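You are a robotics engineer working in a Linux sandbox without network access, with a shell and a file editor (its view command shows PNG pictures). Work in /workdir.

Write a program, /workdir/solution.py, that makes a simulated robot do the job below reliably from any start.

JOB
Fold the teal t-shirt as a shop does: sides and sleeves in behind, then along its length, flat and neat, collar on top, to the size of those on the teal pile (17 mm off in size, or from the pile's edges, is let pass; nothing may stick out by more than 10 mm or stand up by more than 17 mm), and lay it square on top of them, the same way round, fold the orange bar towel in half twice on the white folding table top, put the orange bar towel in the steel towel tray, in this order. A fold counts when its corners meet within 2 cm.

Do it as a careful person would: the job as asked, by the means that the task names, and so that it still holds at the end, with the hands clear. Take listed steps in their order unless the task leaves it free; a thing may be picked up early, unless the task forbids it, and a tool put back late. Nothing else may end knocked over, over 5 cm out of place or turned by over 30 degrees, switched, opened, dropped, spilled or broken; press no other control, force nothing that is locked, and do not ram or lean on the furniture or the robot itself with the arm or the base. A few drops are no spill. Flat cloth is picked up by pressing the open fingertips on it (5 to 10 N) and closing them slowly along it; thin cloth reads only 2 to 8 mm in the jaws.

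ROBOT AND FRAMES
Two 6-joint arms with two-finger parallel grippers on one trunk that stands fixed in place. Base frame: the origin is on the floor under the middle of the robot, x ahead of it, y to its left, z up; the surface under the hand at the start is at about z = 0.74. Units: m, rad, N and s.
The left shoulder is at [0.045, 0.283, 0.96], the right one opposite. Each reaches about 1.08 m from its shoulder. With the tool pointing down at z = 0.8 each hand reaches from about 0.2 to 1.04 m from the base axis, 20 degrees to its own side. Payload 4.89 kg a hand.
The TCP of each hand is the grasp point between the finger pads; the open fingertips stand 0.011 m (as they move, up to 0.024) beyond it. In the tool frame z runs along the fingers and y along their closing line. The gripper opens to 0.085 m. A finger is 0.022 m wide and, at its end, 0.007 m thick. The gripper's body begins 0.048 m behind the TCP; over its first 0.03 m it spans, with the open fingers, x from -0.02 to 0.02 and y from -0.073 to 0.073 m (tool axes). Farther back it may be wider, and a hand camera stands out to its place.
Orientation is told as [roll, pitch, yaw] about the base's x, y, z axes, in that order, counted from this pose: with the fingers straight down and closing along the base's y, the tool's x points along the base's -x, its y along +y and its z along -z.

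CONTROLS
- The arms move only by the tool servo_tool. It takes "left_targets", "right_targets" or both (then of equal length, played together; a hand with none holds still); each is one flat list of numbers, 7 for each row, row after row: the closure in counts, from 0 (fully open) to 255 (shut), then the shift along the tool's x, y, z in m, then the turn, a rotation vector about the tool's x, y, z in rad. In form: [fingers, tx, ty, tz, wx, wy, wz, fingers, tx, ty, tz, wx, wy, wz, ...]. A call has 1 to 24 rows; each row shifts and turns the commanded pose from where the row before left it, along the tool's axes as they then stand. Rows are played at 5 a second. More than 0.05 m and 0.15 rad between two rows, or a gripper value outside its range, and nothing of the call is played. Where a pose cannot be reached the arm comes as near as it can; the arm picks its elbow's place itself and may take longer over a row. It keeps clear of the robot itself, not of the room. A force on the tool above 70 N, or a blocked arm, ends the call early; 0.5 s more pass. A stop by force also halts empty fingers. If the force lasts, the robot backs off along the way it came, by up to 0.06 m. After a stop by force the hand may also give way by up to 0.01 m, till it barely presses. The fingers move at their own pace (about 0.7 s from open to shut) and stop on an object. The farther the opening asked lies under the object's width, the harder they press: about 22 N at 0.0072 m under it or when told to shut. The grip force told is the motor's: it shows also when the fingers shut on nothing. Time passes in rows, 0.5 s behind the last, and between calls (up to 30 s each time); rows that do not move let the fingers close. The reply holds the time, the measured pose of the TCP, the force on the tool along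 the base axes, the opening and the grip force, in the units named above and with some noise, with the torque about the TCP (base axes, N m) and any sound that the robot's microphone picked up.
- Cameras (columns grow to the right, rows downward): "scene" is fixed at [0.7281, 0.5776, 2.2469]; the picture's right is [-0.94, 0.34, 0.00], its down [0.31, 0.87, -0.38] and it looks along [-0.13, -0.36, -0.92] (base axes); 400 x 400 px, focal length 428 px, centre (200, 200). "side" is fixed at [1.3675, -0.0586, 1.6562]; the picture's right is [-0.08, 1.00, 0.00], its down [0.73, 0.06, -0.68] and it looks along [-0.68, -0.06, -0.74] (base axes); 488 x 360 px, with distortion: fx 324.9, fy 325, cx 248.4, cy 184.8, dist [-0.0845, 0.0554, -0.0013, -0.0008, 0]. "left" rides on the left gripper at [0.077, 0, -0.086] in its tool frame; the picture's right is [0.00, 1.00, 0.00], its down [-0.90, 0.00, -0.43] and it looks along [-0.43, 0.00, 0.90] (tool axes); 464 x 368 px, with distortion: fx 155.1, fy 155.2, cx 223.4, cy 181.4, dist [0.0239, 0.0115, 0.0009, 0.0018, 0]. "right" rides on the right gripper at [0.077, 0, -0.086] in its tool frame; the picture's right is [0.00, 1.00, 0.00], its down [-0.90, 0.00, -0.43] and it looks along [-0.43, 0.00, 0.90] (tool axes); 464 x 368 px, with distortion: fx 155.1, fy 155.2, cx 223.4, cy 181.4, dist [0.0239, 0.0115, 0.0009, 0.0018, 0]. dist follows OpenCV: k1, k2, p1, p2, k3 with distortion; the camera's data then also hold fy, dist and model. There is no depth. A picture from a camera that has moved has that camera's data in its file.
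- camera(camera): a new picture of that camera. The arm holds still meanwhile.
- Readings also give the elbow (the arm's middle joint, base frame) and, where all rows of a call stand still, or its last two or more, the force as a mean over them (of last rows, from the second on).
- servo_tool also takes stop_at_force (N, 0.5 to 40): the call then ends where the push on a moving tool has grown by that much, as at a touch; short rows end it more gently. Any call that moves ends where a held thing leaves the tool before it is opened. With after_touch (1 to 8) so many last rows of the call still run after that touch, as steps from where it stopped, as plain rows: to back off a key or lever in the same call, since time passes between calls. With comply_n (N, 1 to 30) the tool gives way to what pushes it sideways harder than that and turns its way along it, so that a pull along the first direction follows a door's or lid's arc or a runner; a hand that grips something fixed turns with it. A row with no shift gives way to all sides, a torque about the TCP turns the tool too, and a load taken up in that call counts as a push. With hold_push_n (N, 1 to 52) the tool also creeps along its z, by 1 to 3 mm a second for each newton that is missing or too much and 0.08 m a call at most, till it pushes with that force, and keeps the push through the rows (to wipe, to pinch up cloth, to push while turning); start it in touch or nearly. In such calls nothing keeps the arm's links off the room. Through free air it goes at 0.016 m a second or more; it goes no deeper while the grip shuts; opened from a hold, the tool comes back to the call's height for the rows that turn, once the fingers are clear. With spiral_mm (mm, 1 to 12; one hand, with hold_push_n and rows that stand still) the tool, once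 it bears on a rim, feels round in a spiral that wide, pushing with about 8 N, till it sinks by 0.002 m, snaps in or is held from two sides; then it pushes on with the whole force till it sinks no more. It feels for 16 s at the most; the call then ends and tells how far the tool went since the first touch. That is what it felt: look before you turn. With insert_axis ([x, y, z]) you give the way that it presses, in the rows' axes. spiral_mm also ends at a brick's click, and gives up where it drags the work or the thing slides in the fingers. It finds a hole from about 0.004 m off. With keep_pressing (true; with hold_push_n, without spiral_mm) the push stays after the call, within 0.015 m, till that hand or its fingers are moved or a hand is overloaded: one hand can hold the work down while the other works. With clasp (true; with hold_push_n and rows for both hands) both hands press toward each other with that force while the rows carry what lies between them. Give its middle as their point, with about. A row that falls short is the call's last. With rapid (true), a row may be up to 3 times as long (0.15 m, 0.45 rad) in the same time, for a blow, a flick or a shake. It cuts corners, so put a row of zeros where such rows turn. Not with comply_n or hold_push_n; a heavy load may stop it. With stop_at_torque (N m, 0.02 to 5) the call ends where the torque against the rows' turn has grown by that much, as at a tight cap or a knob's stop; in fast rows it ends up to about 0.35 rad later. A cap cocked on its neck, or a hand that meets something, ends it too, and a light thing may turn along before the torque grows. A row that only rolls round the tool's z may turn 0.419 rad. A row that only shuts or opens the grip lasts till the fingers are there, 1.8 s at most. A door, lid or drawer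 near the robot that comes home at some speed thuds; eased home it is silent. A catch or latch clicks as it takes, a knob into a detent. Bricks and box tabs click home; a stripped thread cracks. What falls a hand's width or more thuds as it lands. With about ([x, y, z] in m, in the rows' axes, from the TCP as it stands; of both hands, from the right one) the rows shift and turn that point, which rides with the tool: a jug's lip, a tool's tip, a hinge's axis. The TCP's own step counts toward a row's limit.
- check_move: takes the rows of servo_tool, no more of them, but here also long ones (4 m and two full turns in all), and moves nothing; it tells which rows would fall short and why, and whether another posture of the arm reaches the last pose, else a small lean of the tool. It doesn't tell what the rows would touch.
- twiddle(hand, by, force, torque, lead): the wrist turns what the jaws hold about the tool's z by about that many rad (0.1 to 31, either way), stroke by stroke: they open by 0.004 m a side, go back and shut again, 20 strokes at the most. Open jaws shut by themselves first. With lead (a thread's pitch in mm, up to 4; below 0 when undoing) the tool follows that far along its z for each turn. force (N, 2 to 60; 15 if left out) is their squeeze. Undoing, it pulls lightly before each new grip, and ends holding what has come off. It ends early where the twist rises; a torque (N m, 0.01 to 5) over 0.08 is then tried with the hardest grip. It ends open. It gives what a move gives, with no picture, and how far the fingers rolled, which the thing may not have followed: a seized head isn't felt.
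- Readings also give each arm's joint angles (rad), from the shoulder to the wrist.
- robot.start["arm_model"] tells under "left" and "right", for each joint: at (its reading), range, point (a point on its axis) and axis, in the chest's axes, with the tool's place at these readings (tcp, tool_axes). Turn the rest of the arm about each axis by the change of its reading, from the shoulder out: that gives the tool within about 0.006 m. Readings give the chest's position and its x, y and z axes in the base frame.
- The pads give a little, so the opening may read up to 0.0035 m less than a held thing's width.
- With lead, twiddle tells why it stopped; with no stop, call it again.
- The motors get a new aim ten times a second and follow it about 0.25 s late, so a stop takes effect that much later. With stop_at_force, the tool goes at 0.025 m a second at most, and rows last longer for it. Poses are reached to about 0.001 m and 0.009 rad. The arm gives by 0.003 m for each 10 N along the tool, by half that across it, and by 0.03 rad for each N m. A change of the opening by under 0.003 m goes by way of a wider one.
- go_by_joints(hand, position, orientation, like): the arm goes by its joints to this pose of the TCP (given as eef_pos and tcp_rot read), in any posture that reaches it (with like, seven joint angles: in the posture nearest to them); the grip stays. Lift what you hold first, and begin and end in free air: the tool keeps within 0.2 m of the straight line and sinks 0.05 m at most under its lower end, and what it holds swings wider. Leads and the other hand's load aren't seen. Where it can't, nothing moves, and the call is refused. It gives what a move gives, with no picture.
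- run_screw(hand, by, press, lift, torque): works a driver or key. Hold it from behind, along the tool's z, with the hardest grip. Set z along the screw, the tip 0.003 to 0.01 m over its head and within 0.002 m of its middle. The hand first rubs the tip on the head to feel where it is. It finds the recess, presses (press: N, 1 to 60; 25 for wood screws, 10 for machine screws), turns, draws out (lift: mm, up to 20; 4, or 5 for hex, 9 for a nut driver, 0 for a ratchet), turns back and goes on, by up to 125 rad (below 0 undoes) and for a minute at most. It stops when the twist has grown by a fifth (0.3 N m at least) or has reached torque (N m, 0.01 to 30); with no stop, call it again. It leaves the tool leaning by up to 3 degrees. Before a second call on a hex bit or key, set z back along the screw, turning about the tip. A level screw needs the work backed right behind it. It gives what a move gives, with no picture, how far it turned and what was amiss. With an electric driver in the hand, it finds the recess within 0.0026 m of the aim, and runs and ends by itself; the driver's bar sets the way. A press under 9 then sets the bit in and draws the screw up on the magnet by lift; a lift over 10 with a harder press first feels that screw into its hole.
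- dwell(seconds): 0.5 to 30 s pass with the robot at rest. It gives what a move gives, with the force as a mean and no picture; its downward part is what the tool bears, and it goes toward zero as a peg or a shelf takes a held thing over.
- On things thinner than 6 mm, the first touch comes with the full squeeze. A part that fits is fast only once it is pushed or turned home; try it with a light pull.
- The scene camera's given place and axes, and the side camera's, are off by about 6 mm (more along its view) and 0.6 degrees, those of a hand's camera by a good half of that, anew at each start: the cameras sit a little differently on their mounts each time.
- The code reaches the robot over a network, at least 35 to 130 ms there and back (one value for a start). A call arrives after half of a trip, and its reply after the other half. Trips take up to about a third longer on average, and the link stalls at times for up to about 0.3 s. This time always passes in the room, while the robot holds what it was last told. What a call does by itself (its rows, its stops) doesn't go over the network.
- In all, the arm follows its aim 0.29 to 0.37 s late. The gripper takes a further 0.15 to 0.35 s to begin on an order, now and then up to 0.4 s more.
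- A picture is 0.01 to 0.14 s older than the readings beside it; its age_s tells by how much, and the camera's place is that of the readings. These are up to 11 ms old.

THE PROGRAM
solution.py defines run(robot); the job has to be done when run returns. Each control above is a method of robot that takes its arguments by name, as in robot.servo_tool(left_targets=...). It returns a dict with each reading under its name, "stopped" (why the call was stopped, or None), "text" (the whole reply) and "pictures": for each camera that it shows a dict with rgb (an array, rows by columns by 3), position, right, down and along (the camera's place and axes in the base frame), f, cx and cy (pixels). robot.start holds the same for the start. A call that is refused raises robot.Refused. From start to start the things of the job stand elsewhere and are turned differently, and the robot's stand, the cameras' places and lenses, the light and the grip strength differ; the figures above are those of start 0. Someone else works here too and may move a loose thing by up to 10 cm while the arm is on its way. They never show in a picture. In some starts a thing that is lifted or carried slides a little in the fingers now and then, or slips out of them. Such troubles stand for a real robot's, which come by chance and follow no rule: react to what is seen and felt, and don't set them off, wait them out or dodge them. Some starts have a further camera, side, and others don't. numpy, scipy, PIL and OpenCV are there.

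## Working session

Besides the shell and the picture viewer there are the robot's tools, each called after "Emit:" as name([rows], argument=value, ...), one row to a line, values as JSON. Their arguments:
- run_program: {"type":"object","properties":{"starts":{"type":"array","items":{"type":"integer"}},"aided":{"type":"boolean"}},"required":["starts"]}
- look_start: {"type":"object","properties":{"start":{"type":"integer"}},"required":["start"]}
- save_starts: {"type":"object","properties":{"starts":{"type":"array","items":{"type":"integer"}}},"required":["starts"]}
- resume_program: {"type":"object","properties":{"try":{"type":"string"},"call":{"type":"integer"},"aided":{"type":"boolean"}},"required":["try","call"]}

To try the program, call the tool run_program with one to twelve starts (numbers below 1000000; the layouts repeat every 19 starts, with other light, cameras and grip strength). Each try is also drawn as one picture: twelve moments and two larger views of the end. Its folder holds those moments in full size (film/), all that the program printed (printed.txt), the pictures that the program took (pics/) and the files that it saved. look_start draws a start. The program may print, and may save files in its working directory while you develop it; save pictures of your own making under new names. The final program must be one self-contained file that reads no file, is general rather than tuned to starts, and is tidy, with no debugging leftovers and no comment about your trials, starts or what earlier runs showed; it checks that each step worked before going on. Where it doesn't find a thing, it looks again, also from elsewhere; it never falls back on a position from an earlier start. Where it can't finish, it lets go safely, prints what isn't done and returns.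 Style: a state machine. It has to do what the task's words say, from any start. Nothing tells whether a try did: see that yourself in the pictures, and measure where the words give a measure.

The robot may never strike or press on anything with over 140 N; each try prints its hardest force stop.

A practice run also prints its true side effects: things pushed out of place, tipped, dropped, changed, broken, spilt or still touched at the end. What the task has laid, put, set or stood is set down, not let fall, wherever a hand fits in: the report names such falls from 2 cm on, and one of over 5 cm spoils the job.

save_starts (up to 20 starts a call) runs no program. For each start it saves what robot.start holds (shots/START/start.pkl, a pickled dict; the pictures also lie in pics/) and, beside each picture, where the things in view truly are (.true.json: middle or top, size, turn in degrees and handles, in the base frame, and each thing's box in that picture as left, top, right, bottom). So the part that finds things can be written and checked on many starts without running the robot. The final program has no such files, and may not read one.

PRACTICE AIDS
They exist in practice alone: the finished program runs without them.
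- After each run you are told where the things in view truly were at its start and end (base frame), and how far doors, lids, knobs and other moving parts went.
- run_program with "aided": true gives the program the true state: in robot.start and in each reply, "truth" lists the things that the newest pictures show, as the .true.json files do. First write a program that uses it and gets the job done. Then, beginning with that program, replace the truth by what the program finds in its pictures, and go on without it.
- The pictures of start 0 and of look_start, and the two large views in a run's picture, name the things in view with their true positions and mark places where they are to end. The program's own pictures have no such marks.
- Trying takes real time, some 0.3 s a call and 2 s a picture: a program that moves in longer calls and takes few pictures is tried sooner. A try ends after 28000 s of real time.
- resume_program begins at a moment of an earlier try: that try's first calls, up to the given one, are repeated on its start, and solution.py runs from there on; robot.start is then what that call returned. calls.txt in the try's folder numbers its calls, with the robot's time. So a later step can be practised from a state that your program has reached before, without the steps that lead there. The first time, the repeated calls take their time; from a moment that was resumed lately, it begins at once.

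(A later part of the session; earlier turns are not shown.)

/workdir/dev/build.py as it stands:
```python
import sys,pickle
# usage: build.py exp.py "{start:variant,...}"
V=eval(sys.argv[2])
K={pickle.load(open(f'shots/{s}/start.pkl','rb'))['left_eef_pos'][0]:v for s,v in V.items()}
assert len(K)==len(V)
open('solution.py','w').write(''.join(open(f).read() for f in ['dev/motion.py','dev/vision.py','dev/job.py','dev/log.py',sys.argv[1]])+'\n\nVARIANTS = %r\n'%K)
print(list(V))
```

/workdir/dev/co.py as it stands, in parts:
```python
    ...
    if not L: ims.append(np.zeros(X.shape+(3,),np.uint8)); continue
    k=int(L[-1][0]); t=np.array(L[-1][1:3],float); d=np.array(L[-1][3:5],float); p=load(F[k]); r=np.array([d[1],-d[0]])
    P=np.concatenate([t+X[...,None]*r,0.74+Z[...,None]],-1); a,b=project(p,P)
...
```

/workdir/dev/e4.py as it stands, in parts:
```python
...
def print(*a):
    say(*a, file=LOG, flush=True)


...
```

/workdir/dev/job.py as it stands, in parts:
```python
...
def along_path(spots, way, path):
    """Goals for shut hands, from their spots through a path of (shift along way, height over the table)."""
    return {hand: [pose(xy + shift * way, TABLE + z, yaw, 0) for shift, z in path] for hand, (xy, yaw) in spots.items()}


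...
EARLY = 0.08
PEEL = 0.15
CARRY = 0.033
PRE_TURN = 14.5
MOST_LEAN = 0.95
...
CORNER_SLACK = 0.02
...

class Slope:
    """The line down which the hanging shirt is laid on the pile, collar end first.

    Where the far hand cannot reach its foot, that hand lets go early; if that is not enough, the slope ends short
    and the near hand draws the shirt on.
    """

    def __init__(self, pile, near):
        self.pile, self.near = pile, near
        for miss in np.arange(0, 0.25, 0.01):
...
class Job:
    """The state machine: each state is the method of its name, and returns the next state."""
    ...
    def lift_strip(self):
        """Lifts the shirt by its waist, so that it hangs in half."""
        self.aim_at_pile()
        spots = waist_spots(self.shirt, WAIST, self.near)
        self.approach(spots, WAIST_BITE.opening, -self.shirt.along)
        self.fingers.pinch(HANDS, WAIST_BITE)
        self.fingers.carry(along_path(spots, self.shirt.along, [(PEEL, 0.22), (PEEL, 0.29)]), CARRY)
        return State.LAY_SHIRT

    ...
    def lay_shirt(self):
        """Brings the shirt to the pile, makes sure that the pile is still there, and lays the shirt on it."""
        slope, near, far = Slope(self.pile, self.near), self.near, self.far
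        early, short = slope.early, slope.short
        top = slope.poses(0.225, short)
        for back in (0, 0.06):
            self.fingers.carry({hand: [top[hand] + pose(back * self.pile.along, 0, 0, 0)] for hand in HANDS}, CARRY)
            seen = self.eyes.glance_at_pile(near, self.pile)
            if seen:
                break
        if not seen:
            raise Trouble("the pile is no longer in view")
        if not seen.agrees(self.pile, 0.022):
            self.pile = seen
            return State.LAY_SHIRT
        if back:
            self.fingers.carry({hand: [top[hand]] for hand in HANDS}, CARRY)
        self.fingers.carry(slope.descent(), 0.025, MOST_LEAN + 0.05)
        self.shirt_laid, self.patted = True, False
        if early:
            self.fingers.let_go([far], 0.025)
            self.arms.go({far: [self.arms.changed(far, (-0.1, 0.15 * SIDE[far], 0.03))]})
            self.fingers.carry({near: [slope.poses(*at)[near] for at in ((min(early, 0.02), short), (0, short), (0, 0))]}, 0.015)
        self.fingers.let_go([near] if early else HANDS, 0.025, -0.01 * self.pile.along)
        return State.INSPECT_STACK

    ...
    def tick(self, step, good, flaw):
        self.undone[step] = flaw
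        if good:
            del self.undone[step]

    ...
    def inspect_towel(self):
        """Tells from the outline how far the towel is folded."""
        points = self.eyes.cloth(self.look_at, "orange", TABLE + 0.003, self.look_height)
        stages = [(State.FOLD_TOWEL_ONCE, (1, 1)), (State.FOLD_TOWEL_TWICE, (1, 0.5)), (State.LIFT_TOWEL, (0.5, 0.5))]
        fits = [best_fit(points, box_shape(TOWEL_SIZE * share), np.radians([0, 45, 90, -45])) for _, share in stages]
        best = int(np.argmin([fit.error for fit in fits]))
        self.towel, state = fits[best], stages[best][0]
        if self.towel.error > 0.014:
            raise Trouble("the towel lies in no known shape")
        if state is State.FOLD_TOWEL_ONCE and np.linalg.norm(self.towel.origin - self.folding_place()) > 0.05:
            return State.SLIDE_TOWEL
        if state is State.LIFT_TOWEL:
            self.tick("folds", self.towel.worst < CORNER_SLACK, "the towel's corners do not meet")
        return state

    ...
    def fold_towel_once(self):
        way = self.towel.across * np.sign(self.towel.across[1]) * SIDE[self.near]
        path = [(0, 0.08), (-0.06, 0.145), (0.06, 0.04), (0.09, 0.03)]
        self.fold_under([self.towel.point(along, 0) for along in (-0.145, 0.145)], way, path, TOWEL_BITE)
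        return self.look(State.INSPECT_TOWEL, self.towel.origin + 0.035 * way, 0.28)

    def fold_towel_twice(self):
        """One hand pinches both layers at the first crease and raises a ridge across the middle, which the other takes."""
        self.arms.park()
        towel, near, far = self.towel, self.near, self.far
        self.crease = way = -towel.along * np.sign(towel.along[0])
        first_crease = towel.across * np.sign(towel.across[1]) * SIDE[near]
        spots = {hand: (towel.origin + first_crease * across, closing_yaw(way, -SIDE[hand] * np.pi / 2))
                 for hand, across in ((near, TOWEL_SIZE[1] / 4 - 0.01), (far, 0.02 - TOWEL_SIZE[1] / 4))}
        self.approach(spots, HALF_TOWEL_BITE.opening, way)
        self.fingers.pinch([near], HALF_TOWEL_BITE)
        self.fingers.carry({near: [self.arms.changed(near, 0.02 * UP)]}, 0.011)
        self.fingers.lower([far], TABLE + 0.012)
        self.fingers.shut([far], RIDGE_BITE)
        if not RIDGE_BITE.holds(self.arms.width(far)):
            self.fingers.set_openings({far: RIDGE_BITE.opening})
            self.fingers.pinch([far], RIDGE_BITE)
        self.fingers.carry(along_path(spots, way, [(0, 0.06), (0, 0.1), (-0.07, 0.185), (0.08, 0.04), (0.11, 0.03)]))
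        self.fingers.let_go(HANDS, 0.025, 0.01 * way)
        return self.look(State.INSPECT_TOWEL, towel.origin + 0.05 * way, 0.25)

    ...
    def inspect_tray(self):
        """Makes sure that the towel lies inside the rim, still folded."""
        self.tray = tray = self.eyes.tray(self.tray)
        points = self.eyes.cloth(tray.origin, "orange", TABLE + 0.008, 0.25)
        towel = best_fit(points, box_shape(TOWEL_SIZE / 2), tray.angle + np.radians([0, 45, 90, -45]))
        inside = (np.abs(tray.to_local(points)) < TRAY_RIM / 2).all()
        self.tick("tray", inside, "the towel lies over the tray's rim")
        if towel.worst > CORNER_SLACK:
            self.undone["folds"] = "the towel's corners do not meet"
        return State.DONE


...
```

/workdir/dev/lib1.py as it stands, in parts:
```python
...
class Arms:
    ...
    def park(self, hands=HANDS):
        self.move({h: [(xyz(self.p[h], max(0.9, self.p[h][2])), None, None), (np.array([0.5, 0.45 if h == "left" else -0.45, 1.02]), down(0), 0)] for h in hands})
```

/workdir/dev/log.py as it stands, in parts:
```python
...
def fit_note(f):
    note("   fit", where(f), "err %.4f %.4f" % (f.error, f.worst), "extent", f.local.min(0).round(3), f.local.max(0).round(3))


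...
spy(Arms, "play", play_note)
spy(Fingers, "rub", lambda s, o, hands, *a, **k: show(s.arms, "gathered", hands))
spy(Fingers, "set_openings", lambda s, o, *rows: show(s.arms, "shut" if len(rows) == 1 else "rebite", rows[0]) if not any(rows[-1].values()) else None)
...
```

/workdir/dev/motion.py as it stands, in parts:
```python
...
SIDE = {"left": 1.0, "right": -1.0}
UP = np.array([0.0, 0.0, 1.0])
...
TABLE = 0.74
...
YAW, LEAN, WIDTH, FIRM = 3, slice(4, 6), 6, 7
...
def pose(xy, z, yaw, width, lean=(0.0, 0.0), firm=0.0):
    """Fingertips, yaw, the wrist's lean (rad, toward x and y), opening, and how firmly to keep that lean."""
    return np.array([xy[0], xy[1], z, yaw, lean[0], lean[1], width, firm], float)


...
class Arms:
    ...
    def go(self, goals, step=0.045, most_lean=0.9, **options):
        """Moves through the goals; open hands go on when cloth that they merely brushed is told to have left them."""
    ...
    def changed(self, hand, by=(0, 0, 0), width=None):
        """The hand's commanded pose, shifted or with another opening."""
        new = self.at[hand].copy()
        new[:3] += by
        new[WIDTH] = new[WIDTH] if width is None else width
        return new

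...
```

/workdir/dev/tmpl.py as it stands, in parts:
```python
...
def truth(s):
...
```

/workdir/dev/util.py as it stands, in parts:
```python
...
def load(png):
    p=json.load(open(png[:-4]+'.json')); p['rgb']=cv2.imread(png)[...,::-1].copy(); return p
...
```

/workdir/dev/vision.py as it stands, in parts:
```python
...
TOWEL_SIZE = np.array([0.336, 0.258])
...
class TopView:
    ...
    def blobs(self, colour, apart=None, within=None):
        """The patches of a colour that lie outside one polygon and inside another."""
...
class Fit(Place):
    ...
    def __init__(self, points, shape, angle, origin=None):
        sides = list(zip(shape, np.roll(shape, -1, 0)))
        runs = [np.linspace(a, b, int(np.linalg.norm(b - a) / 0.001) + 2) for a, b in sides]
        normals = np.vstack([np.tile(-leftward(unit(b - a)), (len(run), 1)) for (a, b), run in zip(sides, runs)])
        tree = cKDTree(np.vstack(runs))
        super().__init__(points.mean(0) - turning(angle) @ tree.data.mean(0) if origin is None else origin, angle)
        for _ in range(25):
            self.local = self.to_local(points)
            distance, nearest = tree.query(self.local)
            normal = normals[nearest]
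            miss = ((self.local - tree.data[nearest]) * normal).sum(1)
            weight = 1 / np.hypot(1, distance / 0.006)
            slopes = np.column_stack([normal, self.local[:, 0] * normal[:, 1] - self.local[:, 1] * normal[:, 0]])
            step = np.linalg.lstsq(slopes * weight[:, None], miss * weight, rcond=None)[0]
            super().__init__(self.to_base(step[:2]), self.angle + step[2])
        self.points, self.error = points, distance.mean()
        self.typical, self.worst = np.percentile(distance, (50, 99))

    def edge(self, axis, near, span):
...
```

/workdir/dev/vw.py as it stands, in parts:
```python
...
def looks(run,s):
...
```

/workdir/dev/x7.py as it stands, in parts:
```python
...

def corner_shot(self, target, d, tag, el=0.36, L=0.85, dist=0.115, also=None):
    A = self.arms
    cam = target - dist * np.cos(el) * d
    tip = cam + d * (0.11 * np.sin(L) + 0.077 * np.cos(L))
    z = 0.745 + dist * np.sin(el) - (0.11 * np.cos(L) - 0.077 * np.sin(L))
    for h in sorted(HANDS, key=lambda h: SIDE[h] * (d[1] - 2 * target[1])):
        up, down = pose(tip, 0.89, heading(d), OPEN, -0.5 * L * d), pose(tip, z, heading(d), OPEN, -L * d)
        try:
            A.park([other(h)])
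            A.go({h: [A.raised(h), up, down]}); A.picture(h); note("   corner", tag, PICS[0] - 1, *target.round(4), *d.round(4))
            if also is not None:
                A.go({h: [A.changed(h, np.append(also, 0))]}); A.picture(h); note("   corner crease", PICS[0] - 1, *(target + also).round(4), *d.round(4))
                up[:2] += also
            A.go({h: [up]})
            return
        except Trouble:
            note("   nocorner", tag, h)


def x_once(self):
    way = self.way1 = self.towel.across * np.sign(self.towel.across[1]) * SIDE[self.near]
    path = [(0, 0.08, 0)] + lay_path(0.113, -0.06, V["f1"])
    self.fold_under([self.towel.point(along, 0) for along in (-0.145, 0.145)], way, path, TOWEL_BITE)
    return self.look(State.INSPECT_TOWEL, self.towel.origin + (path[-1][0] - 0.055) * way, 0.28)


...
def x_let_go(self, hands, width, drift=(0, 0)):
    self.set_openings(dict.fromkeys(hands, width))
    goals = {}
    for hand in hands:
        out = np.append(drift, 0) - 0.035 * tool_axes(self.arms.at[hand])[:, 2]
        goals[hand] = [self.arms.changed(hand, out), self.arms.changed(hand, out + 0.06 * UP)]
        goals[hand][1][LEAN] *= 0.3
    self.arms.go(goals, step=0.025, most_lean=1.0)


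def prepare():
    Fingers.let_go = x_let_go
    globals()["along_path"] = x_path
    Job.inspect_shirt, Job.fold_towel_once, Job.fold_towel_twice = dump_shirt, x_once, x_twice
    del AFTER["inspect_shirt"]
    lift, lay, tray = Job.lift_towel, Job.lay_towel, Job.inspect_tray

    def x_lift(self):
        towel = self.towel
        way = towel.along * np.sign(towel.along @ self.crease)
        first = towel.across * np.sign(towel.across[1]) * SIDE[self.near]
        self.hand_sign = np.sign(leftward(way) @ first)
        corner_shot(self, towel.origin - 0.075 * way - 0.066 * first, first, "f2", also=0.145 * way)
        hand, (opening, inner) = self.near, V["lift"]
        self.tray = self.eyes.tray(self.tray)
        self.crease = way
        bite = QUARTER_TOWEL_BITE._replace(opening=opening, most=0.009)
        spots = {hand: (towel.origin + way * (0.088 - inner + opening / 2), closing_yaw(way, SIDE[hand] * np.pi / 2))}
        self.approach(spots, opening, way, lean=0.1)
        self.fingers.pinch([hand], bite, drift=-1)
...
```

```bash
cd /workdir; sed -i 's/k=int(L\[-1\]\[0\]); t=np.array(L\[-1\]\[1:3\],float); d=np.array(L\[-1\]\[3:5\],float)/k=int(L[0][0]); t=np.array(L[0][1:3],float); d=np.array(L[0][3:5],float)/' dev/co.py; python dev/co.py 019 "[0,1,2,3,5,13,14,7,6,9,11,10]" f2,crease 4; for s in 0 1 2 3 5 13 14 7 6 9 11 10; do d=runs/019_start$s; echo "$(basename $d) $(head -1 $d/log.txt | cut -d'}' -f2-)"; sed -n '/^FOLD_TOWEL_TWICE/,$p' $d/log.txt | grep "shut t\|rebite\|carried\|TROUBLE\|CUT\|END\|^LIFT" | sed -e 's/\[[^]]*\] w/w/g' -e 's/ t=[0-9.]* real=[0-9]*//' -e 's/ | [lr]//g' -e 's/^ *//' -e 's/gathered/G/; s/carried/C/; s/stopped in row.*//; s/ Fz/ z/g; s/shut */S/; s/rebite */R/; s/TROUBLE.*/TROUBLE/' -e "s/'shirt': 'the shirt is not folded and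 on the pile'//"| tr '\n' ';' | cut -c1-520; echo; done
```

```text
019_start0 , 'f2': {'lean': 0.8}, 'lift': (0.046, 0.037)}
Sw3.8 f22 z4.1;C  w3.8 f22 z-0.1;Sw4.3 f20 z0.1;C  w3.8 f22 z0.1 w4.3 f20 z0.0;LIFT_TOWEL t=148.9;Sw12.6 f21 z2.2;Rw12.6 f18 z2.9;Rw11.4 f22 z4.6;Sw0.0 f12 z5.7;Rw0.0 f18 z1.3;CUT ;Sw1.7 f22 z1.8;TROUBLE;LIFT_TOWEL t=231.5;Sw8.0 f5 z4.1;Rw2.0 f22 z1.5;Sw2.2 f21 z1.9;Sw2.0 f22 z2.8;TROUBLE;LIFT_TOWEL t=307.0;Sw3.0 f8 z5.1;Rw2.4 f20 z2.5;Sw4.8 f4 z5.0;Rw3.0 f13 z1.2;Rw3.0 f22 z0.4;C  w3.0 f22 z0.0;C  w3.0 f22 z-1.4;C  w3.0 f21 z0.8;C  w3.0 f22 z-0.4;END {};

019_start1 , 'f2': {'lean': 0.8}, 'lift': (0.046, 0.037)}
Sw6.3 f3 z4.5;Rw3.8 f33 z0.2;C  w3.8 f33 z0.3;Sw5.3 f23 z0.2;C  w3.1 f33 z0.4 w5.3 f22 z0.5;LIFT_TOWEL t=159.8;Sw4.7 f23 z5.1;C  w4.2 f20 z0.7;C  w4.2 f20 z-0.6;C  w4.2 f20 z0.2;C  w4.2 f20 z-0.3;END {};

019_start2 , 'f2': {'lean': 0.8}, 'lift': (0.046, 0.037)}
Sw4.9 f8 z3.9;Rw3.3 f40 z0.5;C  w3.3 f40 z-0.7;Sw4.4 f41 z0.7;C  w3.3 f41 z0.6 w4.4 f41 z-0.3;LIFT_TOWEL t=156.6;Sw10.4 f41 z5.6;Rw5.1 f28 z3.9;C  w3.1 f40 z-0.6;C  w3.1 f41 z-0.4;C  w3.1 f40 z0.0;C  w3.1 f41 z-0.8;END {};

019_start3 , 'f2': {'lean': 0.5}, 'lift': (0.042, 0.033)}
Sw3.4 f27 z4.2;C  w3.4 f28 z-0.3;Sw4.3 f16 z-0.2;C  w3.4 f28 z0.7 w4.3 f17 z0.8;LIFT_TOWEL t=134.2;Sw7.5 f19 z9.9;C  w3.9 f28 z0.3;C  w3.9 f28 z0.2;C  w3.9 f28 z-0.2;C  w3.9 f28 z-0.3;END {};

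019_start5 , 'f2': {'lean': 0.5}, 'lift': (0.042, 0.033)}
Sw3.9 f14 z5.7;C  w3.9 f14 z0.5;Sw3.7 f40 z-0.3;C  w3.9 f13 z0.6 w3.7 f40 z0.4;LIFT_TOWEL t=147.8;Sw4.4 f40 z7.5;C  w3.9 f40 z0.3;C  w3.9 f40 z-0.7;C  w3.9 f40 z-1.0;C  w3.9 f39 z-0.5;C  w3.9 f40 z0.3;END {};

019_start13 , 'f2': {'lean': 0.5}, 'lift': (0.042, 0.033)}
Sw3.7 f21 z3.7;C  w3.7 f20 z0.4;Sw5.2 f21 z-0.6;C  w3.7 f21 z0.4 w5.2 f21 z0.1;LIFT_TOWEL t=159.2;Sw5.6 f15 z4.7;C  w5.0 f14 z-0.5;C  w5.0 f14 z-0.2;C  w4.3 f13 z-0.8;C  w4.8 f13 z0.6;END {};

019_start14 , 'f2': {'mid': 1}, 'lift': (0.042, 0.033)}
Sw3.9 f24 z6.5;C  w3.9 f23 z0.3;Sw5.1 f24 z0.3;C  w3.9 f24 z-0.3 w5.1 f24 z0.6;LIFT_TOWEL t=142.1;Sw8.4 f6 z5.1;Rw4.1 f23 z1.0;C  w4.1 f24 z-0.1;C  w4.1 f24 z-0.1;C  w4.1 f24 z-1.0;C  w4.1 f24 z0.0;END {};

019_start7 , 'f2': {'mid': 1}, 'lift': (0.042, 0.033)}
Sw5.0 f6 z6.4;Rw3.6 f23 z0.3;C  w3.6 f23 z0.0;Sw5.6 f5 z-0.5;Rw4.8 f15 z0.1;C  w3.6 f23 z-0.1 w4.8 f15 z0.4;LIFT_TOWEL t=163.3;Sw6.5 f16 z6.4;C  w4.8 f23 z-0.6;C  w4.8 f23 z-0.6;C  w4.8 f23 z0.6;C  w4.8 f23 z0.3;END {};

019_start6 , 'f2': {'mid': 1}, 'lift': (0.042, 0.033)}
Sw4.8 f7 z4.3;Rw3.8 f28 z0.0;C  w3.8 f28 z-0.5;Sw5.5 f18 z0.7;C  w3.8 f28 z-0.5 w5.5 f18 z-0.3;LIFT_TOWEL t=157.8;Sw7.2 f21 z8.7;C  w4.4 f28 z-0.4;C  w4.4 f28 z-0.2;C  w4.4 f28 z-1.7;C  w4.4 f28 z-0.3;END {};

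019_start9 , 'f2': {'mid': 1, 'lean': 0.8}, 'lift': (0.046, 0.037)}
Sw5.2 f6 z3.9;Rw3.6 f24 z0.5;C  w3.6 f24 z-0.9;Sw4.0 f24 z-0.1;C  w3.6 f24 z0.1 w4.0 f24 z0.8;LIFT_TOWEL t=163.6;Sw12.3 f22 z2.2;Rw12.3 f24 z2.7;Rw11.1 f21 z2.5;Sw0.0 f9 z5.2;Rw0.0 f19 z1.1;Sw6.3 f3 z2.4;Rw2.4 f24 z3.8;TROUBLE;LIFT_TOWEL t=265.5;CUT ;Sw1.9 f23 z0.6;Sw1.9 f24 z2.6;Sw2.0 f24 z3.1;TROUBLE;LIFT_TOWEL t=341.1;Sw11.0 f21 z4.0;Rw2.1 f24 z1.0;Sw1.7 f24 z2.5;Sw2.0 f24 z4.2;TROUBLE;LIFT_TOWEL t=419.2;Sw2.8 f6 z3.4;Rw2.3 f18 z3.0;Sw6.4 f4 z3.2;Rw1.9 f24 z2.4;Sw2.5 f24 z3.0;TROUBLE;LIFT_TOWEL t=507.9;Sw6.5 f7 

019_start11 , 'f2': {'mid': 1, 'lean': 0.8}, 'lift': (0.046, 0.037)}
Sw6.8 f4 z6.3;Rw3.7 f32 z0.7;C  w3.7 f32 z0.4;Sw4.7 f32 z-0.5;C  w3.2 f32 z0.3 w3.8 f32 z0.8;LIFT_TOWEL t=146.4;Sw11.7 f30 z5.6;Rw11.2 f30 z0.0;Rw10.5 f31 z0.1;Sw0.0 f19 z4.9;Sw0.0 f26 z5.4;TROUBLE;LIFT_TOWEL t=230.4;Sw3.0 f8 z3.1;Rw1.8 f22 z4.1;Sw2.0 f32 z4.4;Sw2.4 f32 z3.0;TROUBLE;LIFT_TOWEL t=309.6;Sw4.1 f8 z5.6;Rw2.3 f26 z1.5;Sw5.6 f4 z4.6;Rw1.8 f32 z2.6;Sw2.4 f25 z4.9;TROUBLE;LIFT_TOWEL t=392.2;Sw4.1 f9 z7.0;Rw2.6 f15 z2.5;Sw2.7 f6 z3.5;Rw1.8 f32 z3.0;Sw2.3 f28 z4.3;TROUBLE;LIFT_TOWEL t=482.3;Sw3.4 f9 z2.4;Rw2

019_start10 , 'f2': {'mid': 1, 'lean': 0.8}, 'lift': (0.046, 0.037)}
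Sw3.8 f27 z4.3;C  w3.8 f27 z-0.5;Sw4.8 f26 z0.4;C  w3.7 f27 z0.0 w4.5 f27 z0.9;LIFT_TOWEL t=133.9;Sw5.3 f20 z4.6;C  w4.6 f17 z0.6;C  w4.6 f17 z0.2;C  w4.6 f16 z-0.6;C  w4.6 f16 z0.2;END {};
```

View /workdir/dev/o.png

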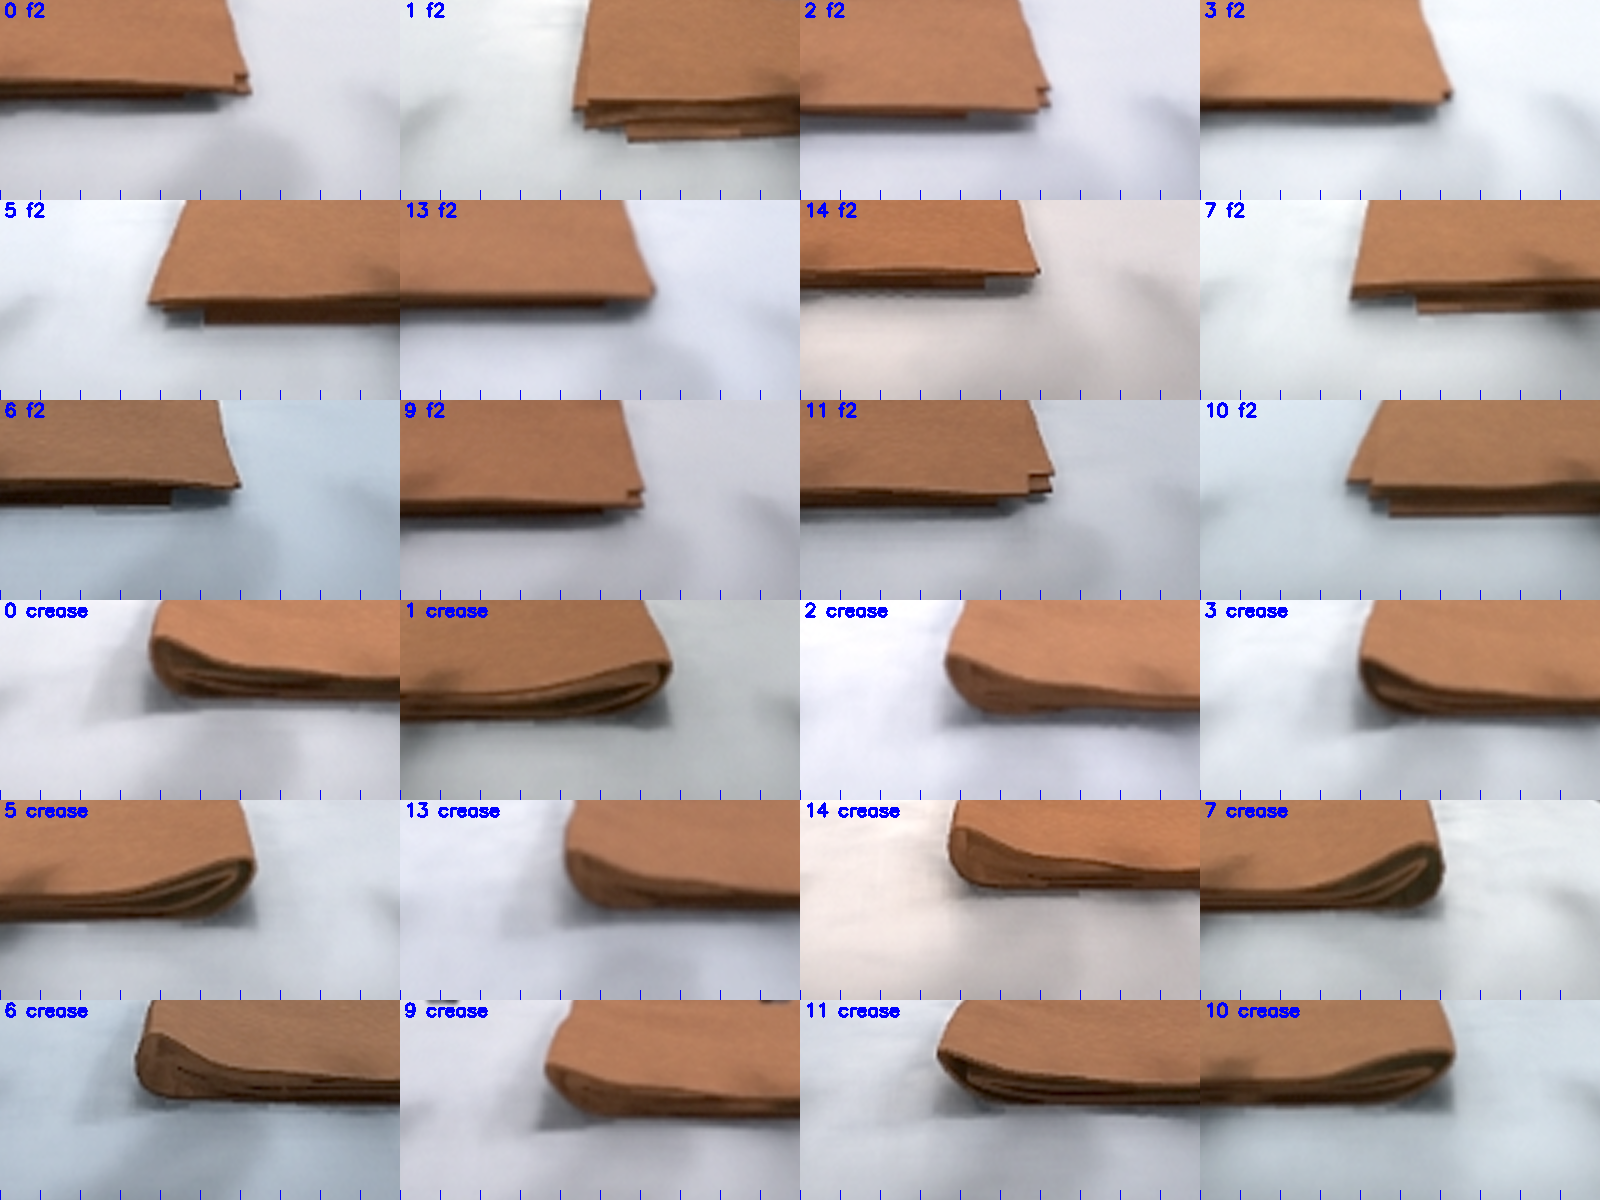

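```bash
cd /workdir; for s in 0 1 2 3 5 13 14 7 6 9 11 10; do echo -n "$s "; grep "  fit" runs/019_start$s/log.txt | sed -n 3,4p | sed 's/.*err/err/' | tr '\n' ' '; echo; done; for s in 18 16 3 0 8 14 15 9 6 17 2 13; do echo -n "$s "; sed -n '/^LIFT_STRIP/,/^INSPECT_STACK/p' runs/017_start$s/log.txt | grep "shut t\|rebite\|carried\|pile" | grep -v TRUTH | sed -e 's/\[[^]]*\] w/w/g' -e 's/ t=[0-9.]* real=[0-9]*//' -e 's/ | //g' -e 's/^ *//' -e 's/carried */C/; s/ Fz[-0-9.]*/ /g; s/shut */S/; s/rebite */R/' | head -5 | tr '\n' ';' | cut -c1-220; echo; done; python dev/vw.py 019 "[0,1,2,3,5,13,14,7,6,9,11,10]" FOLD_TOWEL_TWICE:0:0:0.001,INSPECT_TRAY:-1:0:0.0013 6
```

```text
0 err 0.0016 0.0088 extent [-0.179 -0.067] [0.175 0.067] err 0.0028 0.0063 extent [-0.09  -0.068] [0.093 0.069] 
1 err 0.0014 0.0032 extent [-0.169 -0.066] [0.172 0.065] err 0.0013 0.0037 extent [-0.087 -0.068] [0.087 0.069] 
2 err 0.0012 0.0079 extent [-0.179 -0.066] [0.175 0.067] err 0.0026 0.0070 extent [-0.089 -0.068] [0.092 0.069] 
3 err 0.0020 0.0040 extent [-0.172 -0.065] [0.169 0.065] err 0.0010 0.0033 extent [-0.086 -0.067] [0.088 0.066] 
5 err 0.0011 0.0048 extent [-0.17  -0.067] [0.175 0.066] err 0.0019 0.0045 extent [-0.089 -0.068] [0.089 0.067] 
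13 err 0.0010 0.0047 extent [-0.175 -0.065] [0.173 0.066] err 0.0015 0.0047 extent [-0.088 -0.067] [0.09  0.067] 
14 err 0.0012 0.0034 extent [-0.174 -0.065] [0.171 0.066] err 0.0013 0.0037 extent [-0.087 -0.068] [0.088 0.067] 
7 err 0.0015 0.0035 extent [-0.17  -0.066] [0.173 0.065] err 0.0012 0.0030 extent [-0.087 -0.067] [0.087 0.068] 
6 err 0.0018 0.0078 extent [-0.178 -0.067] [0.176 0.068] err 0.0031 0.0063 extent [-0.091 -0.069] [0.09  0.069] 
9 err 0.0017 0.0039 extent [-0.172 -0.065] [0.169 0.065] err 0.0012 0.0041 extent [-0.087 -0.066] [0.089 0.066] 
11 err 0.0015 0.0070 extent [-0.177 -0.067] [0.174 0.067] err 0.0031 0.0087 extent [-0.09  -0.068] [0.093 0.069] 
10 err 0.0011 0.0060 extent [-0.173 -0.068] [0.176 0.066] err 0.0025 0.0061 extent [-0.089 -0.068] [0.09  0.068] 
18 pile [0.7301 0.3802] -160.5;Sl w6.2 f24 r w6.2 f27 ;Cl w6.0 f23 r w6.2 f27 ;Cl w6.0 f22 r w6.2 f27 ;Cl w6.0 f23 r w6.2 f26 ;

16 pile [0.7821 0.4727] -178.0;Sl w7.9 f9 r w7.3 f14 ;Rl w6.0 f22 ;Cl w6.0 f21 r w7.0 f14 ;Cl w6.0 f21 r w7.0 f14 ;

3 pile [0.8203 0.3805] -178.8;Sl w8.4 f9 r w8.7 f8 ;Rl w7.0 f16 r w7.0 f12 ;Rr w6.5 f16 ;Cl w7.0 f16 r w6.5 f16 ;

0 pile [0.7425 0.4123] -151.3;Sl w7.5 f19 r w6.7 f18 ;Cl w6.7 f18 r w6.7 f18 ;Cl w6.3 f17 r w6.4 f17 ;Cl w6.3 f16 r w6.4 f17 ;

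8 pile [0.7392 0.3841] -164.7;Sl w6.4 f17 r w6.3 f16 ;Cl w6.1 f16 r w6.3 f16 ;Cl w6.1 f16 r w6.3 f16 ;Cl w6.1 f16 r w6.3 f16 ;

14 pile [0.8752 0.2973] -179.1;Sl w7.3 f16 r w7.0 f17 ;Cl w6.9 f14 r w6.8 f16 ;Cl w6.9 f14 r w6.8 f16 ;Cl w6.9 f15 r w6.8 f16 ;

15 pile [0.8193 0.3423] 178.7;Sl w7.2 f17 r w6.4 f17 ;Cl w7.2 f16 r w6.4 f16 ;Cl w7.2 f16 r w6.4 f16 ;Cl w7.2 f17 r w6.4 f15 ;

9 pile [0.7808 0.4214] -177.7;Sl w6.7 f21 r w7.2 f20 ;Cl w6.7 f21 r w7.0 f21 ;Cl w6.7 f21 r w7.0 f21 ;Cl w6.7 f21 r w7.0 f20 ;

6 pile [0.7765 0.4041] 172.5;Sl w6.9 f16 r w7.1 f25 ;Cl w6.7 f15 r w7.1 f25 ;Cl w6.7 f15 r w6.7 f24 ;Cl w6.7 f15 r w6.7 f24 ;

17 pile [0.8142 0.3222] -178.6;Sl w7.7 f8 r w7.5 f10 ;Rl w7.2 f19 r w6.3 f33 ;Cl w7.2 f19 r w6.3 f33 ;Cl w7.2 f18 r w6.3 f33 ;

2 pile [0.8357 0.2954] -175.7;Sl w8.6 f7 r w6.5 f15 ;Rl w7.3 f17 ;Cl w7.3 f17 r w6.6 f13 ;Cl w7.3 f18 r w6.6 f13 ;

13 pile [0.7612 0.4921] 180.0;Sl w8.0 f16 r w7.1 f13 ;Rr w6.8 f12 ;Rr w6.8 f14 ;Cl w8.0 f15 r w6.3 f14 ;
```

View /workdir/dev/o.png

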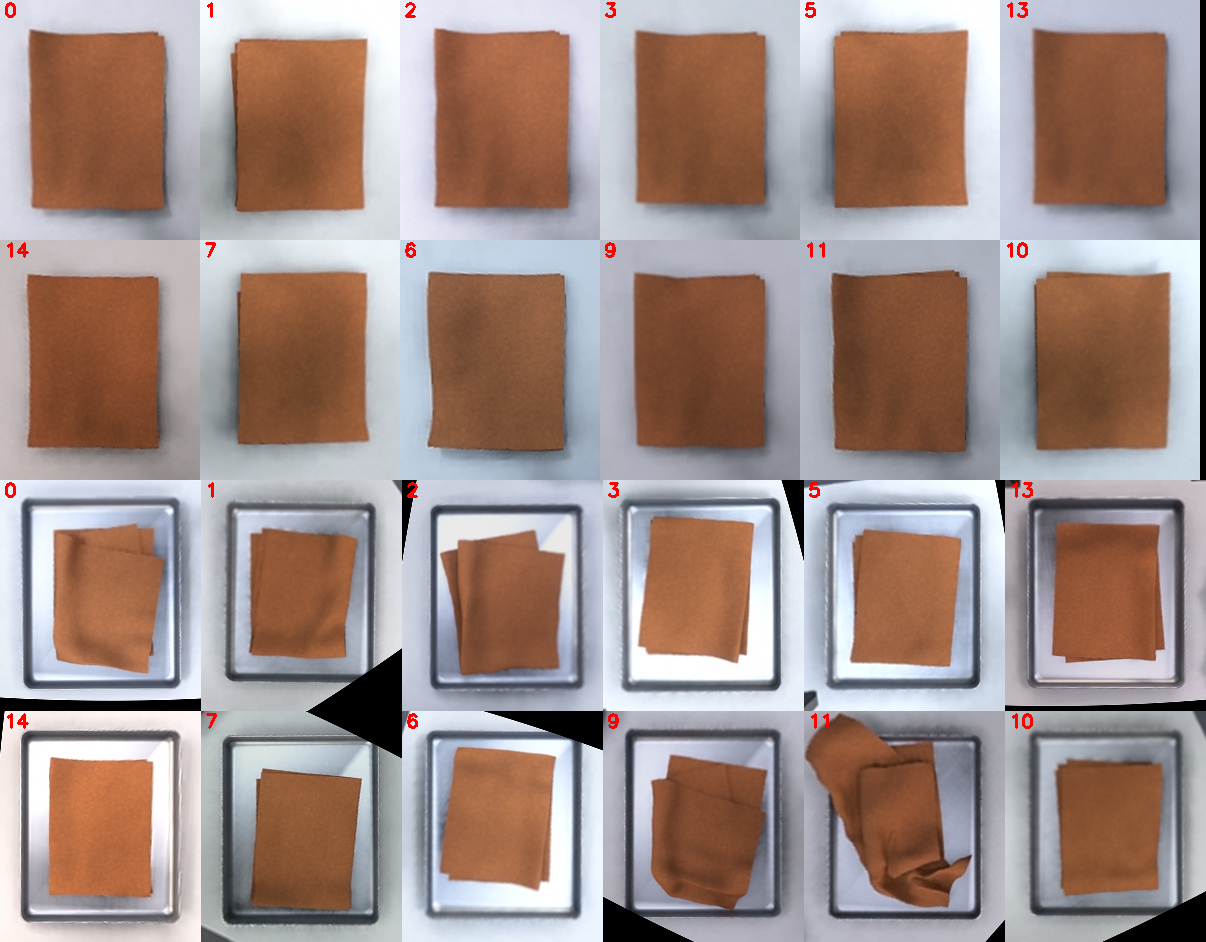

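```bash
cd /workdir; cat dev/motion.py dev/vision.py dev/job.py > /tmp/cur.py; cat > dev/tc.py <<'E'
"""tc.py RUN starts ...: outline fit of the towel in the tray"""
import sys; sys.path.insert(0,'dev')
from vw import *
import runpy; G=runpy.run_path('/tmp/cur.py')
for run,S in zip(sys.argv[1::2],sys.argv[2::2]):
  for s in eval(S):
    LL=[l for l in looks(run,s) if l['state']=='INSPECT_TRAY']
    if not LL: continue
    c=np.array(truth(s%19)['towel tray']['top'][:2])
    B=[G['largest'](G['TopView']([load(f)],c,0.34,0.748).blobs('orange')) for f in LL[-1]['files']]
    m=np.mean([b.centre for b in B],0); P=np.vstack([b.points[::3]-b.centre+m for b in B])
    f=G['best_fit'](P,G['box_shape'](G['TOWEL_SIZE']/2),np.radians([0,45,90,-45]))
    hull=np.mean([1-b.area/np.prod(cv2.minAreaRect(b.points.astype(np.float32))[1]) for b in B])
    print(run,s,'err %.1f worst %.1f'%(1000*f.error,1000*f.worst),'size',(1000*np.ptp(f.local,axis=0)).round(),'unfilled %.3f'%hull)
E
python dev/tc.py 018 "range(12)" 019 "[0,1,2,3,5,13,14,7,6,9,11,10]" 017 "[0,2,6,9,13,16,17,18]"; python - <<'E'
import sys; sys.path.insert(0,'dev')
from tmpl import *
for s in range(19):
    o=truth(s)['orange bar towel']; C=np.array(o['corners'])[:,:2]; t=truth(s)['teal t-shirt']; D=np.array(t['corners'])[:,:2]
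    print(s,np.linalg.norm(C-np.roll(C,1,0),axis=1).round(3),np.linalg.norm(D-np.roll(D,1,0),axis=1).round(3))
E
```

```text
018 0 err 2.6 worst 8.2 size [179. 142.] unfilled 0.080
018 1 err 3.2 worst 4.8 size [166. 126.] unfilled 0.044
018 2 err 1.3 worst 5.0 size [173. 136.] unfilled 0.083
018 3 err 2.2 worst 5.6 size [178. 137.] unfilled 0.049
018 4 err 1.2 worst 4.6 size [177. 131.] unfilled 0.057
018 5 err 1.1 worst 2.8 size [171. 132.] unfilled 0.046
018 6 err 1.1 worst 3.2 size [174. 134.] unfilled 0.061
018 7 err 1.1 worst 4.1 size [175. 130.] unfilled 0.040
018 8 err 1.7 worst 4.5 size [176. 134.] unfilled 0.045
018 9 err 7.3 worst 37.9 size [192. 171.] unfilled 0.239
018 10 err 1.4 worst 3.4 size [171. 129.] unfilled 0.045
018 11 err 7.7 worst 38.3 size [191. 173.] unfilled 0.236
019 0 err 3.8 worst 14.4 size [194. 141.] unfilled 0.139
019 1 err 3.2 worst 7.0 size [165. 137.] unfilled 0.098
019 2 err 4.1 worst 19.0 size [179. 161.] unfilled 0.196
019 3 err 2.8 worst 5.9 size [180. 140.] unfilled 0.074
019 5 err 1.5 worst 5.8 size [170. 140.] unfilled 0.082
019 13 err 2.6 worst 9.6 size [179. 143.] unfilled 0.088
019 14 err 1.8 worst 4.2 size [177. 134.] unfilled 0.037
019 7 err 1.4 worst 3.9 size [176. 134.] unfilled 0.064
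019 6 err 1.8 worst 5.6 size [176. 140.] unfilled 0.083
019 9 err 4.6 worst 13.9 size [187. 150.] unfilled 0.152
019 11 err 18.2 worst 48.5 size [268. 188.] unfilled 0.337
019 10 err 1.9 worst 4.5 size [174. 137.] unfilled 0.099
017 0 err 4.7 worst 12.0 size [192. 143.] unfilled 0.110
017 2 err 1.0 worst 2.4 size [170. 133.] unfilled 0.048
017 6 err 1.0 worst 2.8 size [175. 133.] unfilled 0.056
017 9 err 3.7 worst 19.0 size [195. 140.] unfilled 0.138
017 13 err 5.5 worst 14.6 size [193. 145.] unfilled 0.109
017 16 err 1.8 worst 7.9 size [174. 141.] unfilled 0.089
017 17 err 0.9 worst 3.1 size [172. 134.] unfilled 0.054
017 18 err 3.3 worst 9.3 size [183. 133.] unfilled 0.054
0 [0.257 0.336 0.258 0.335] [0.357 0.505 0.356 0.333]
1 [0.334 0.257 0.337 0.258] [0.357 0.505 0.357 0.333]
2 [0.258 0.336 0.259 0.333] [0.357 0.505 0.356 0.333]
3 [0.257 0.335 0.259 0.335] [0.357 0.505 0.357 0.333]
4 [0.257 0.336 0.258 0.333] [0.357 0.505 0.356 0.333]
5 [0.334 0.257 0.336 0.258] [0.357 0.505 0.357 0.333]
6 [0.333 0.257 0.336 0.259] [0.357 0.505 0.356 0.333]
7 [0.334 0.257 0.336 0.258] [0.357 0.505 0.357 0.333]
8 [0.335 0.257 0.336 0.258] [0.357 0.505 0.356 0.333]
9 [0.257 0.336 0.259 0.333] [0.357 0.505 0.356 0.333]
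10 [0.334 0.257 0.336 0.258] [0.357 0.505 0.357 0.333]
11 [0.257 0.336 0.259 0.333] [0.357 0.505 0.356 0.333]
12 [0.334 0.257 0.336 0.259] [0.357 0.505 0.356 0.333]
13 [0.334 0.257 0.336 0.258] [0.357 0.505 0.356 0.333]
14 [0.257 0.336 0.258 0.333] [0.357 0.505 0.357 0.333]
15 [0.257 0.336 0.258 0.334] [0.357 0.505 0.357 0.333]
16 [0.333 0.258 0.336 0.258] [0.357 0.505 0.357 0.333]
17 [0.333 0.257 0.336 0.258] [0.357 0.505 0.356 0.333]
18 [0.333 0.257 0.336 0.258] [0.357 0.505 0.357 0.333]
```

```bash
cd /workdir; python - <<'E'
s=open('dev/job.py').read()
def rep(a,b,n=1):
    global s
    assert s.count(a)==n,(a,s.count(a)); s=s.replace(a,b)
rep('''    """Goals for shut hands, from their spots through a path of (shift along way, height over the table)."""
    return {hand: [pose(xy + shift * way, TABLE + z, yaw, 0) for shift, z in path] for hand, (xy, yaw) in spots.items()}
''','''    """Goals for shut hands, from their spots through a path of (shift along way, height over the table[, lean toward way])."""
    def goal(xy, yaw, shift, z, lean=0.0):
        return pose(xy + shift * way, TABLE + z, yaw, 0, lean * way)

    return {hand: [goal(*spot, *stop) for stop in path] for hand, spot in spots.items()}


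def drape(hang, lean):
    """The path that lays down cloth hanging so far from its crease.

    Its two ends are first trailed over the table, so that they meet; the more the wrists lean, the flatter the crease lies.
    """
    path = [(-0.085, hang + 0.032), (-0.05, hang - 0.012), (0.02, hang - 0.022), (hang - 0.037, 0.04), (hang - 0.007, 0.03)]
    return [(shift, z, lean) for shift, z in path]
''')
rep('''            goals[hand] = [self.arms.changed(hand, out), self.arms.changed(hand, out + 0.06 * UP)]
        self.arms.go(goals, step=0.025)
''','''            clear = self.arms.changed(hand, out)
            goals[hand] = [clear, pose(clear, clear[2] + 0.06, clear[YAW], width)]
        self.arms.go(goals, step=0.025)
''')
rep('''        path = [(0, 0.08), (-0.06, 0.145), (0.06, 0.04), (0.09, 0.03)]
''','''        path = [(0, 0.08)] + drape(TOWEL_SIZE[1] / 2 - 0.016, lean=0.8)
''')
rep("self.towel.origin + 0.035 * way, 0.28","self.towel.origin + 0.05 * way, 0.28")
rep("[(0, 0.06), (0, 0.1), (-0.07, 0.185), (0.08, 0.04), (0.11, 0.03)]","[(0, 0.06), (0, 0.1)] + drape(TOWEL_SIZE[0] / 2 - 0.016, lean=0.3)")
rep("towel.origin + 0.05 * way, 0.25","towel.origin + 0.085 * way, 0.25")
rep("PEEL = 0.15\nCARRY = 0.033\n","")
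rep("[(PEEL, 0.22), (PEEL, 0.29)]), CARRY)","[(0.15, 0.22), (0.15, 0.29)]))")
rep("}, CARRY)","})",2)
rep("]), CARRY)","]))")
rep('self.tick("folds", self.towel.worst < CORNER_SLACK, "the towel\'s corners do not meet")','self.tick("folds", corners_meet(self.towel), "the towel\'s corners do not meet")')
rep("if towel.worst > CORNER_SLACK:","if not corners_meet(towel):")
rep('''class Slope:
''','''def corners_meet(towel):
    """Whether the outline is no larger than a quarter of the towel with its corners meeting."""
    return (np.ptp(towel.local, axis=0) - TOWEL_SIZE / 2).max() < CORNER_SLACK


class Slope:
''')
open('dev/job.py','w').write(s)
s=open('dev/vision.py').read()
rep('''        self.points, self.error = points, distance.mean()
        self.typical, self.worst = np.percentile(distance, (50, 99))
''','''        self.error, self.typical = distance.mean(), np.median(distance)
''')
open('dev/vision.py','w').write(s)
s=open('dev/log.py').read()
rep('(f.error, f.worst)','(f.error, f.typical)')
open('dev/log.py','w').write(s)
x=open('dev/x7.py').read()
cs=x[x.index('def corner_shot'):x.index('def x_once')]
open('dev/x8.py','w').write('\n\n'+cs+'''def prepare():
    lift = Job.lift_towel

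    def x_lift(self):
        towel = self.towel
        way = towel.along * np.sign(towel.along @ self.crease)
        first = towel.across * np.sign(towel.across[1]) * SIDE[self.near]
        corner_shot(self, towel.origin - 0.075 * way - 0.066 * first, first, "f2", also=0.145 * way)
        self.arms.park([self.far])
        return lift(self)
    Job.lift_towel = x_lift
''')
E
grep -n "\.points\b" dev/job.py dev/vision.py | head -20; grep -n "worst" dev/job.py dev/vision.py; python dev/build.py dev/x8.py "{}"; bash dev/dryall.sh "list(range(19))"; sed -n 1,40p dev/dry.py | grep -n "hook" -A12
```

```text
dev/job.py:41:                points = np.vstack([blob.points[::3] - blob.centre + centre for blob in blobs])
dev/vision.py:78:        self.points, self.edge, self.area = points, points[in_view], moments["m00"]
dev/vision.py:166:        points = blob.centre + (blob.points - blob.centre) * np.sqrt(Blob(PILE_SHAPE).area / blob.area)
[]
Done.
START 0 calls 112 sim 324 cpu 8
Done.
START 2 calls 109 sim 326 cpu 9
Done.
START 4 calls 109 sim 321 cpu 7
Done.
START 6 calls 112 sim 325 cpu 8
Done.
START 8 calls 115 sim 334 cpu 9
Done.
START 10 calls 109 sim 319 cpu 8
Done.
START 12 calls 109 sim 320 cpu 8
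Done.
START 14 calls 114 sim 334 cpu 9
Done.
START 16 calls 112 sim 326 cpu 9
Done.
START 18 calls 113 sim 322 cpu 8
Done.
START 1 calls 110 sim 322 cpu 8
Done.
START 3 calls 114 sim 334 cpu 9
Done.
START 5 calls 110 sim 323 cpu 8
Done.
START 7 calls 109 sim 319 cpu 8
Done.
START 9 calls 112 sim 324 cpu 8
Done.
START 11 calls 109 sim 325 cpu 9
Done.
START 13 calls 112 sim 327 cpu 8
Done.
START 15 calls 114 sim 335 cpu 8
Done.
START 17 calls 110 sim 330 cpu 8
15:    def hook(s,name,job):
16-        if name=='FOLD_FIRST_SIDE': s.shirt=P(s.shirt.point(0,0.03*s.sg),s.shirt.angle); s.shape=ss(*[D,F][::int(s.sg)])
17-        if name=='FOLD_SECOND_SIDE': s.shape=ss(D,D)
18-        if name=='LIFT_STRIP': s.shirt=P((5,5),0)
19-        if name=='LAY_SHIRT': s.shirt=s.pile; s.shape=G['PILE_SHAPE']*1.04; s.z=0.795
20-        if name=='SLIDE_TOWEL': s.towel=P(job.look_at,0.15)
21-        if name=='FOLD_TOWEL_ONCE': s.towel=P(job.look_at,0.15); s.tsize[1]/=2
22-        if name=='FOLD_TOWEL_TWICE': s.towel=P(job.look_at,0.15); s.tsize[0]/=2
23-        if name=='LIFT_TOWEL': s.towel=P((5,5),0)
24-        if name=='LAY_TOWEL': s.towel=s.tray
25-    def camera(s,camera):
26-        r=s.reply(); p=dict(s.start['pictures'][camera]); R=s.R[camera]
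27-        p.update(position=s.p[camera]+R@(0.077,0,-0.086),right=R[:,1],down=R@(-0.903,0,-0.43),along=R@(-0.43,0,0.903),dist=None)
```

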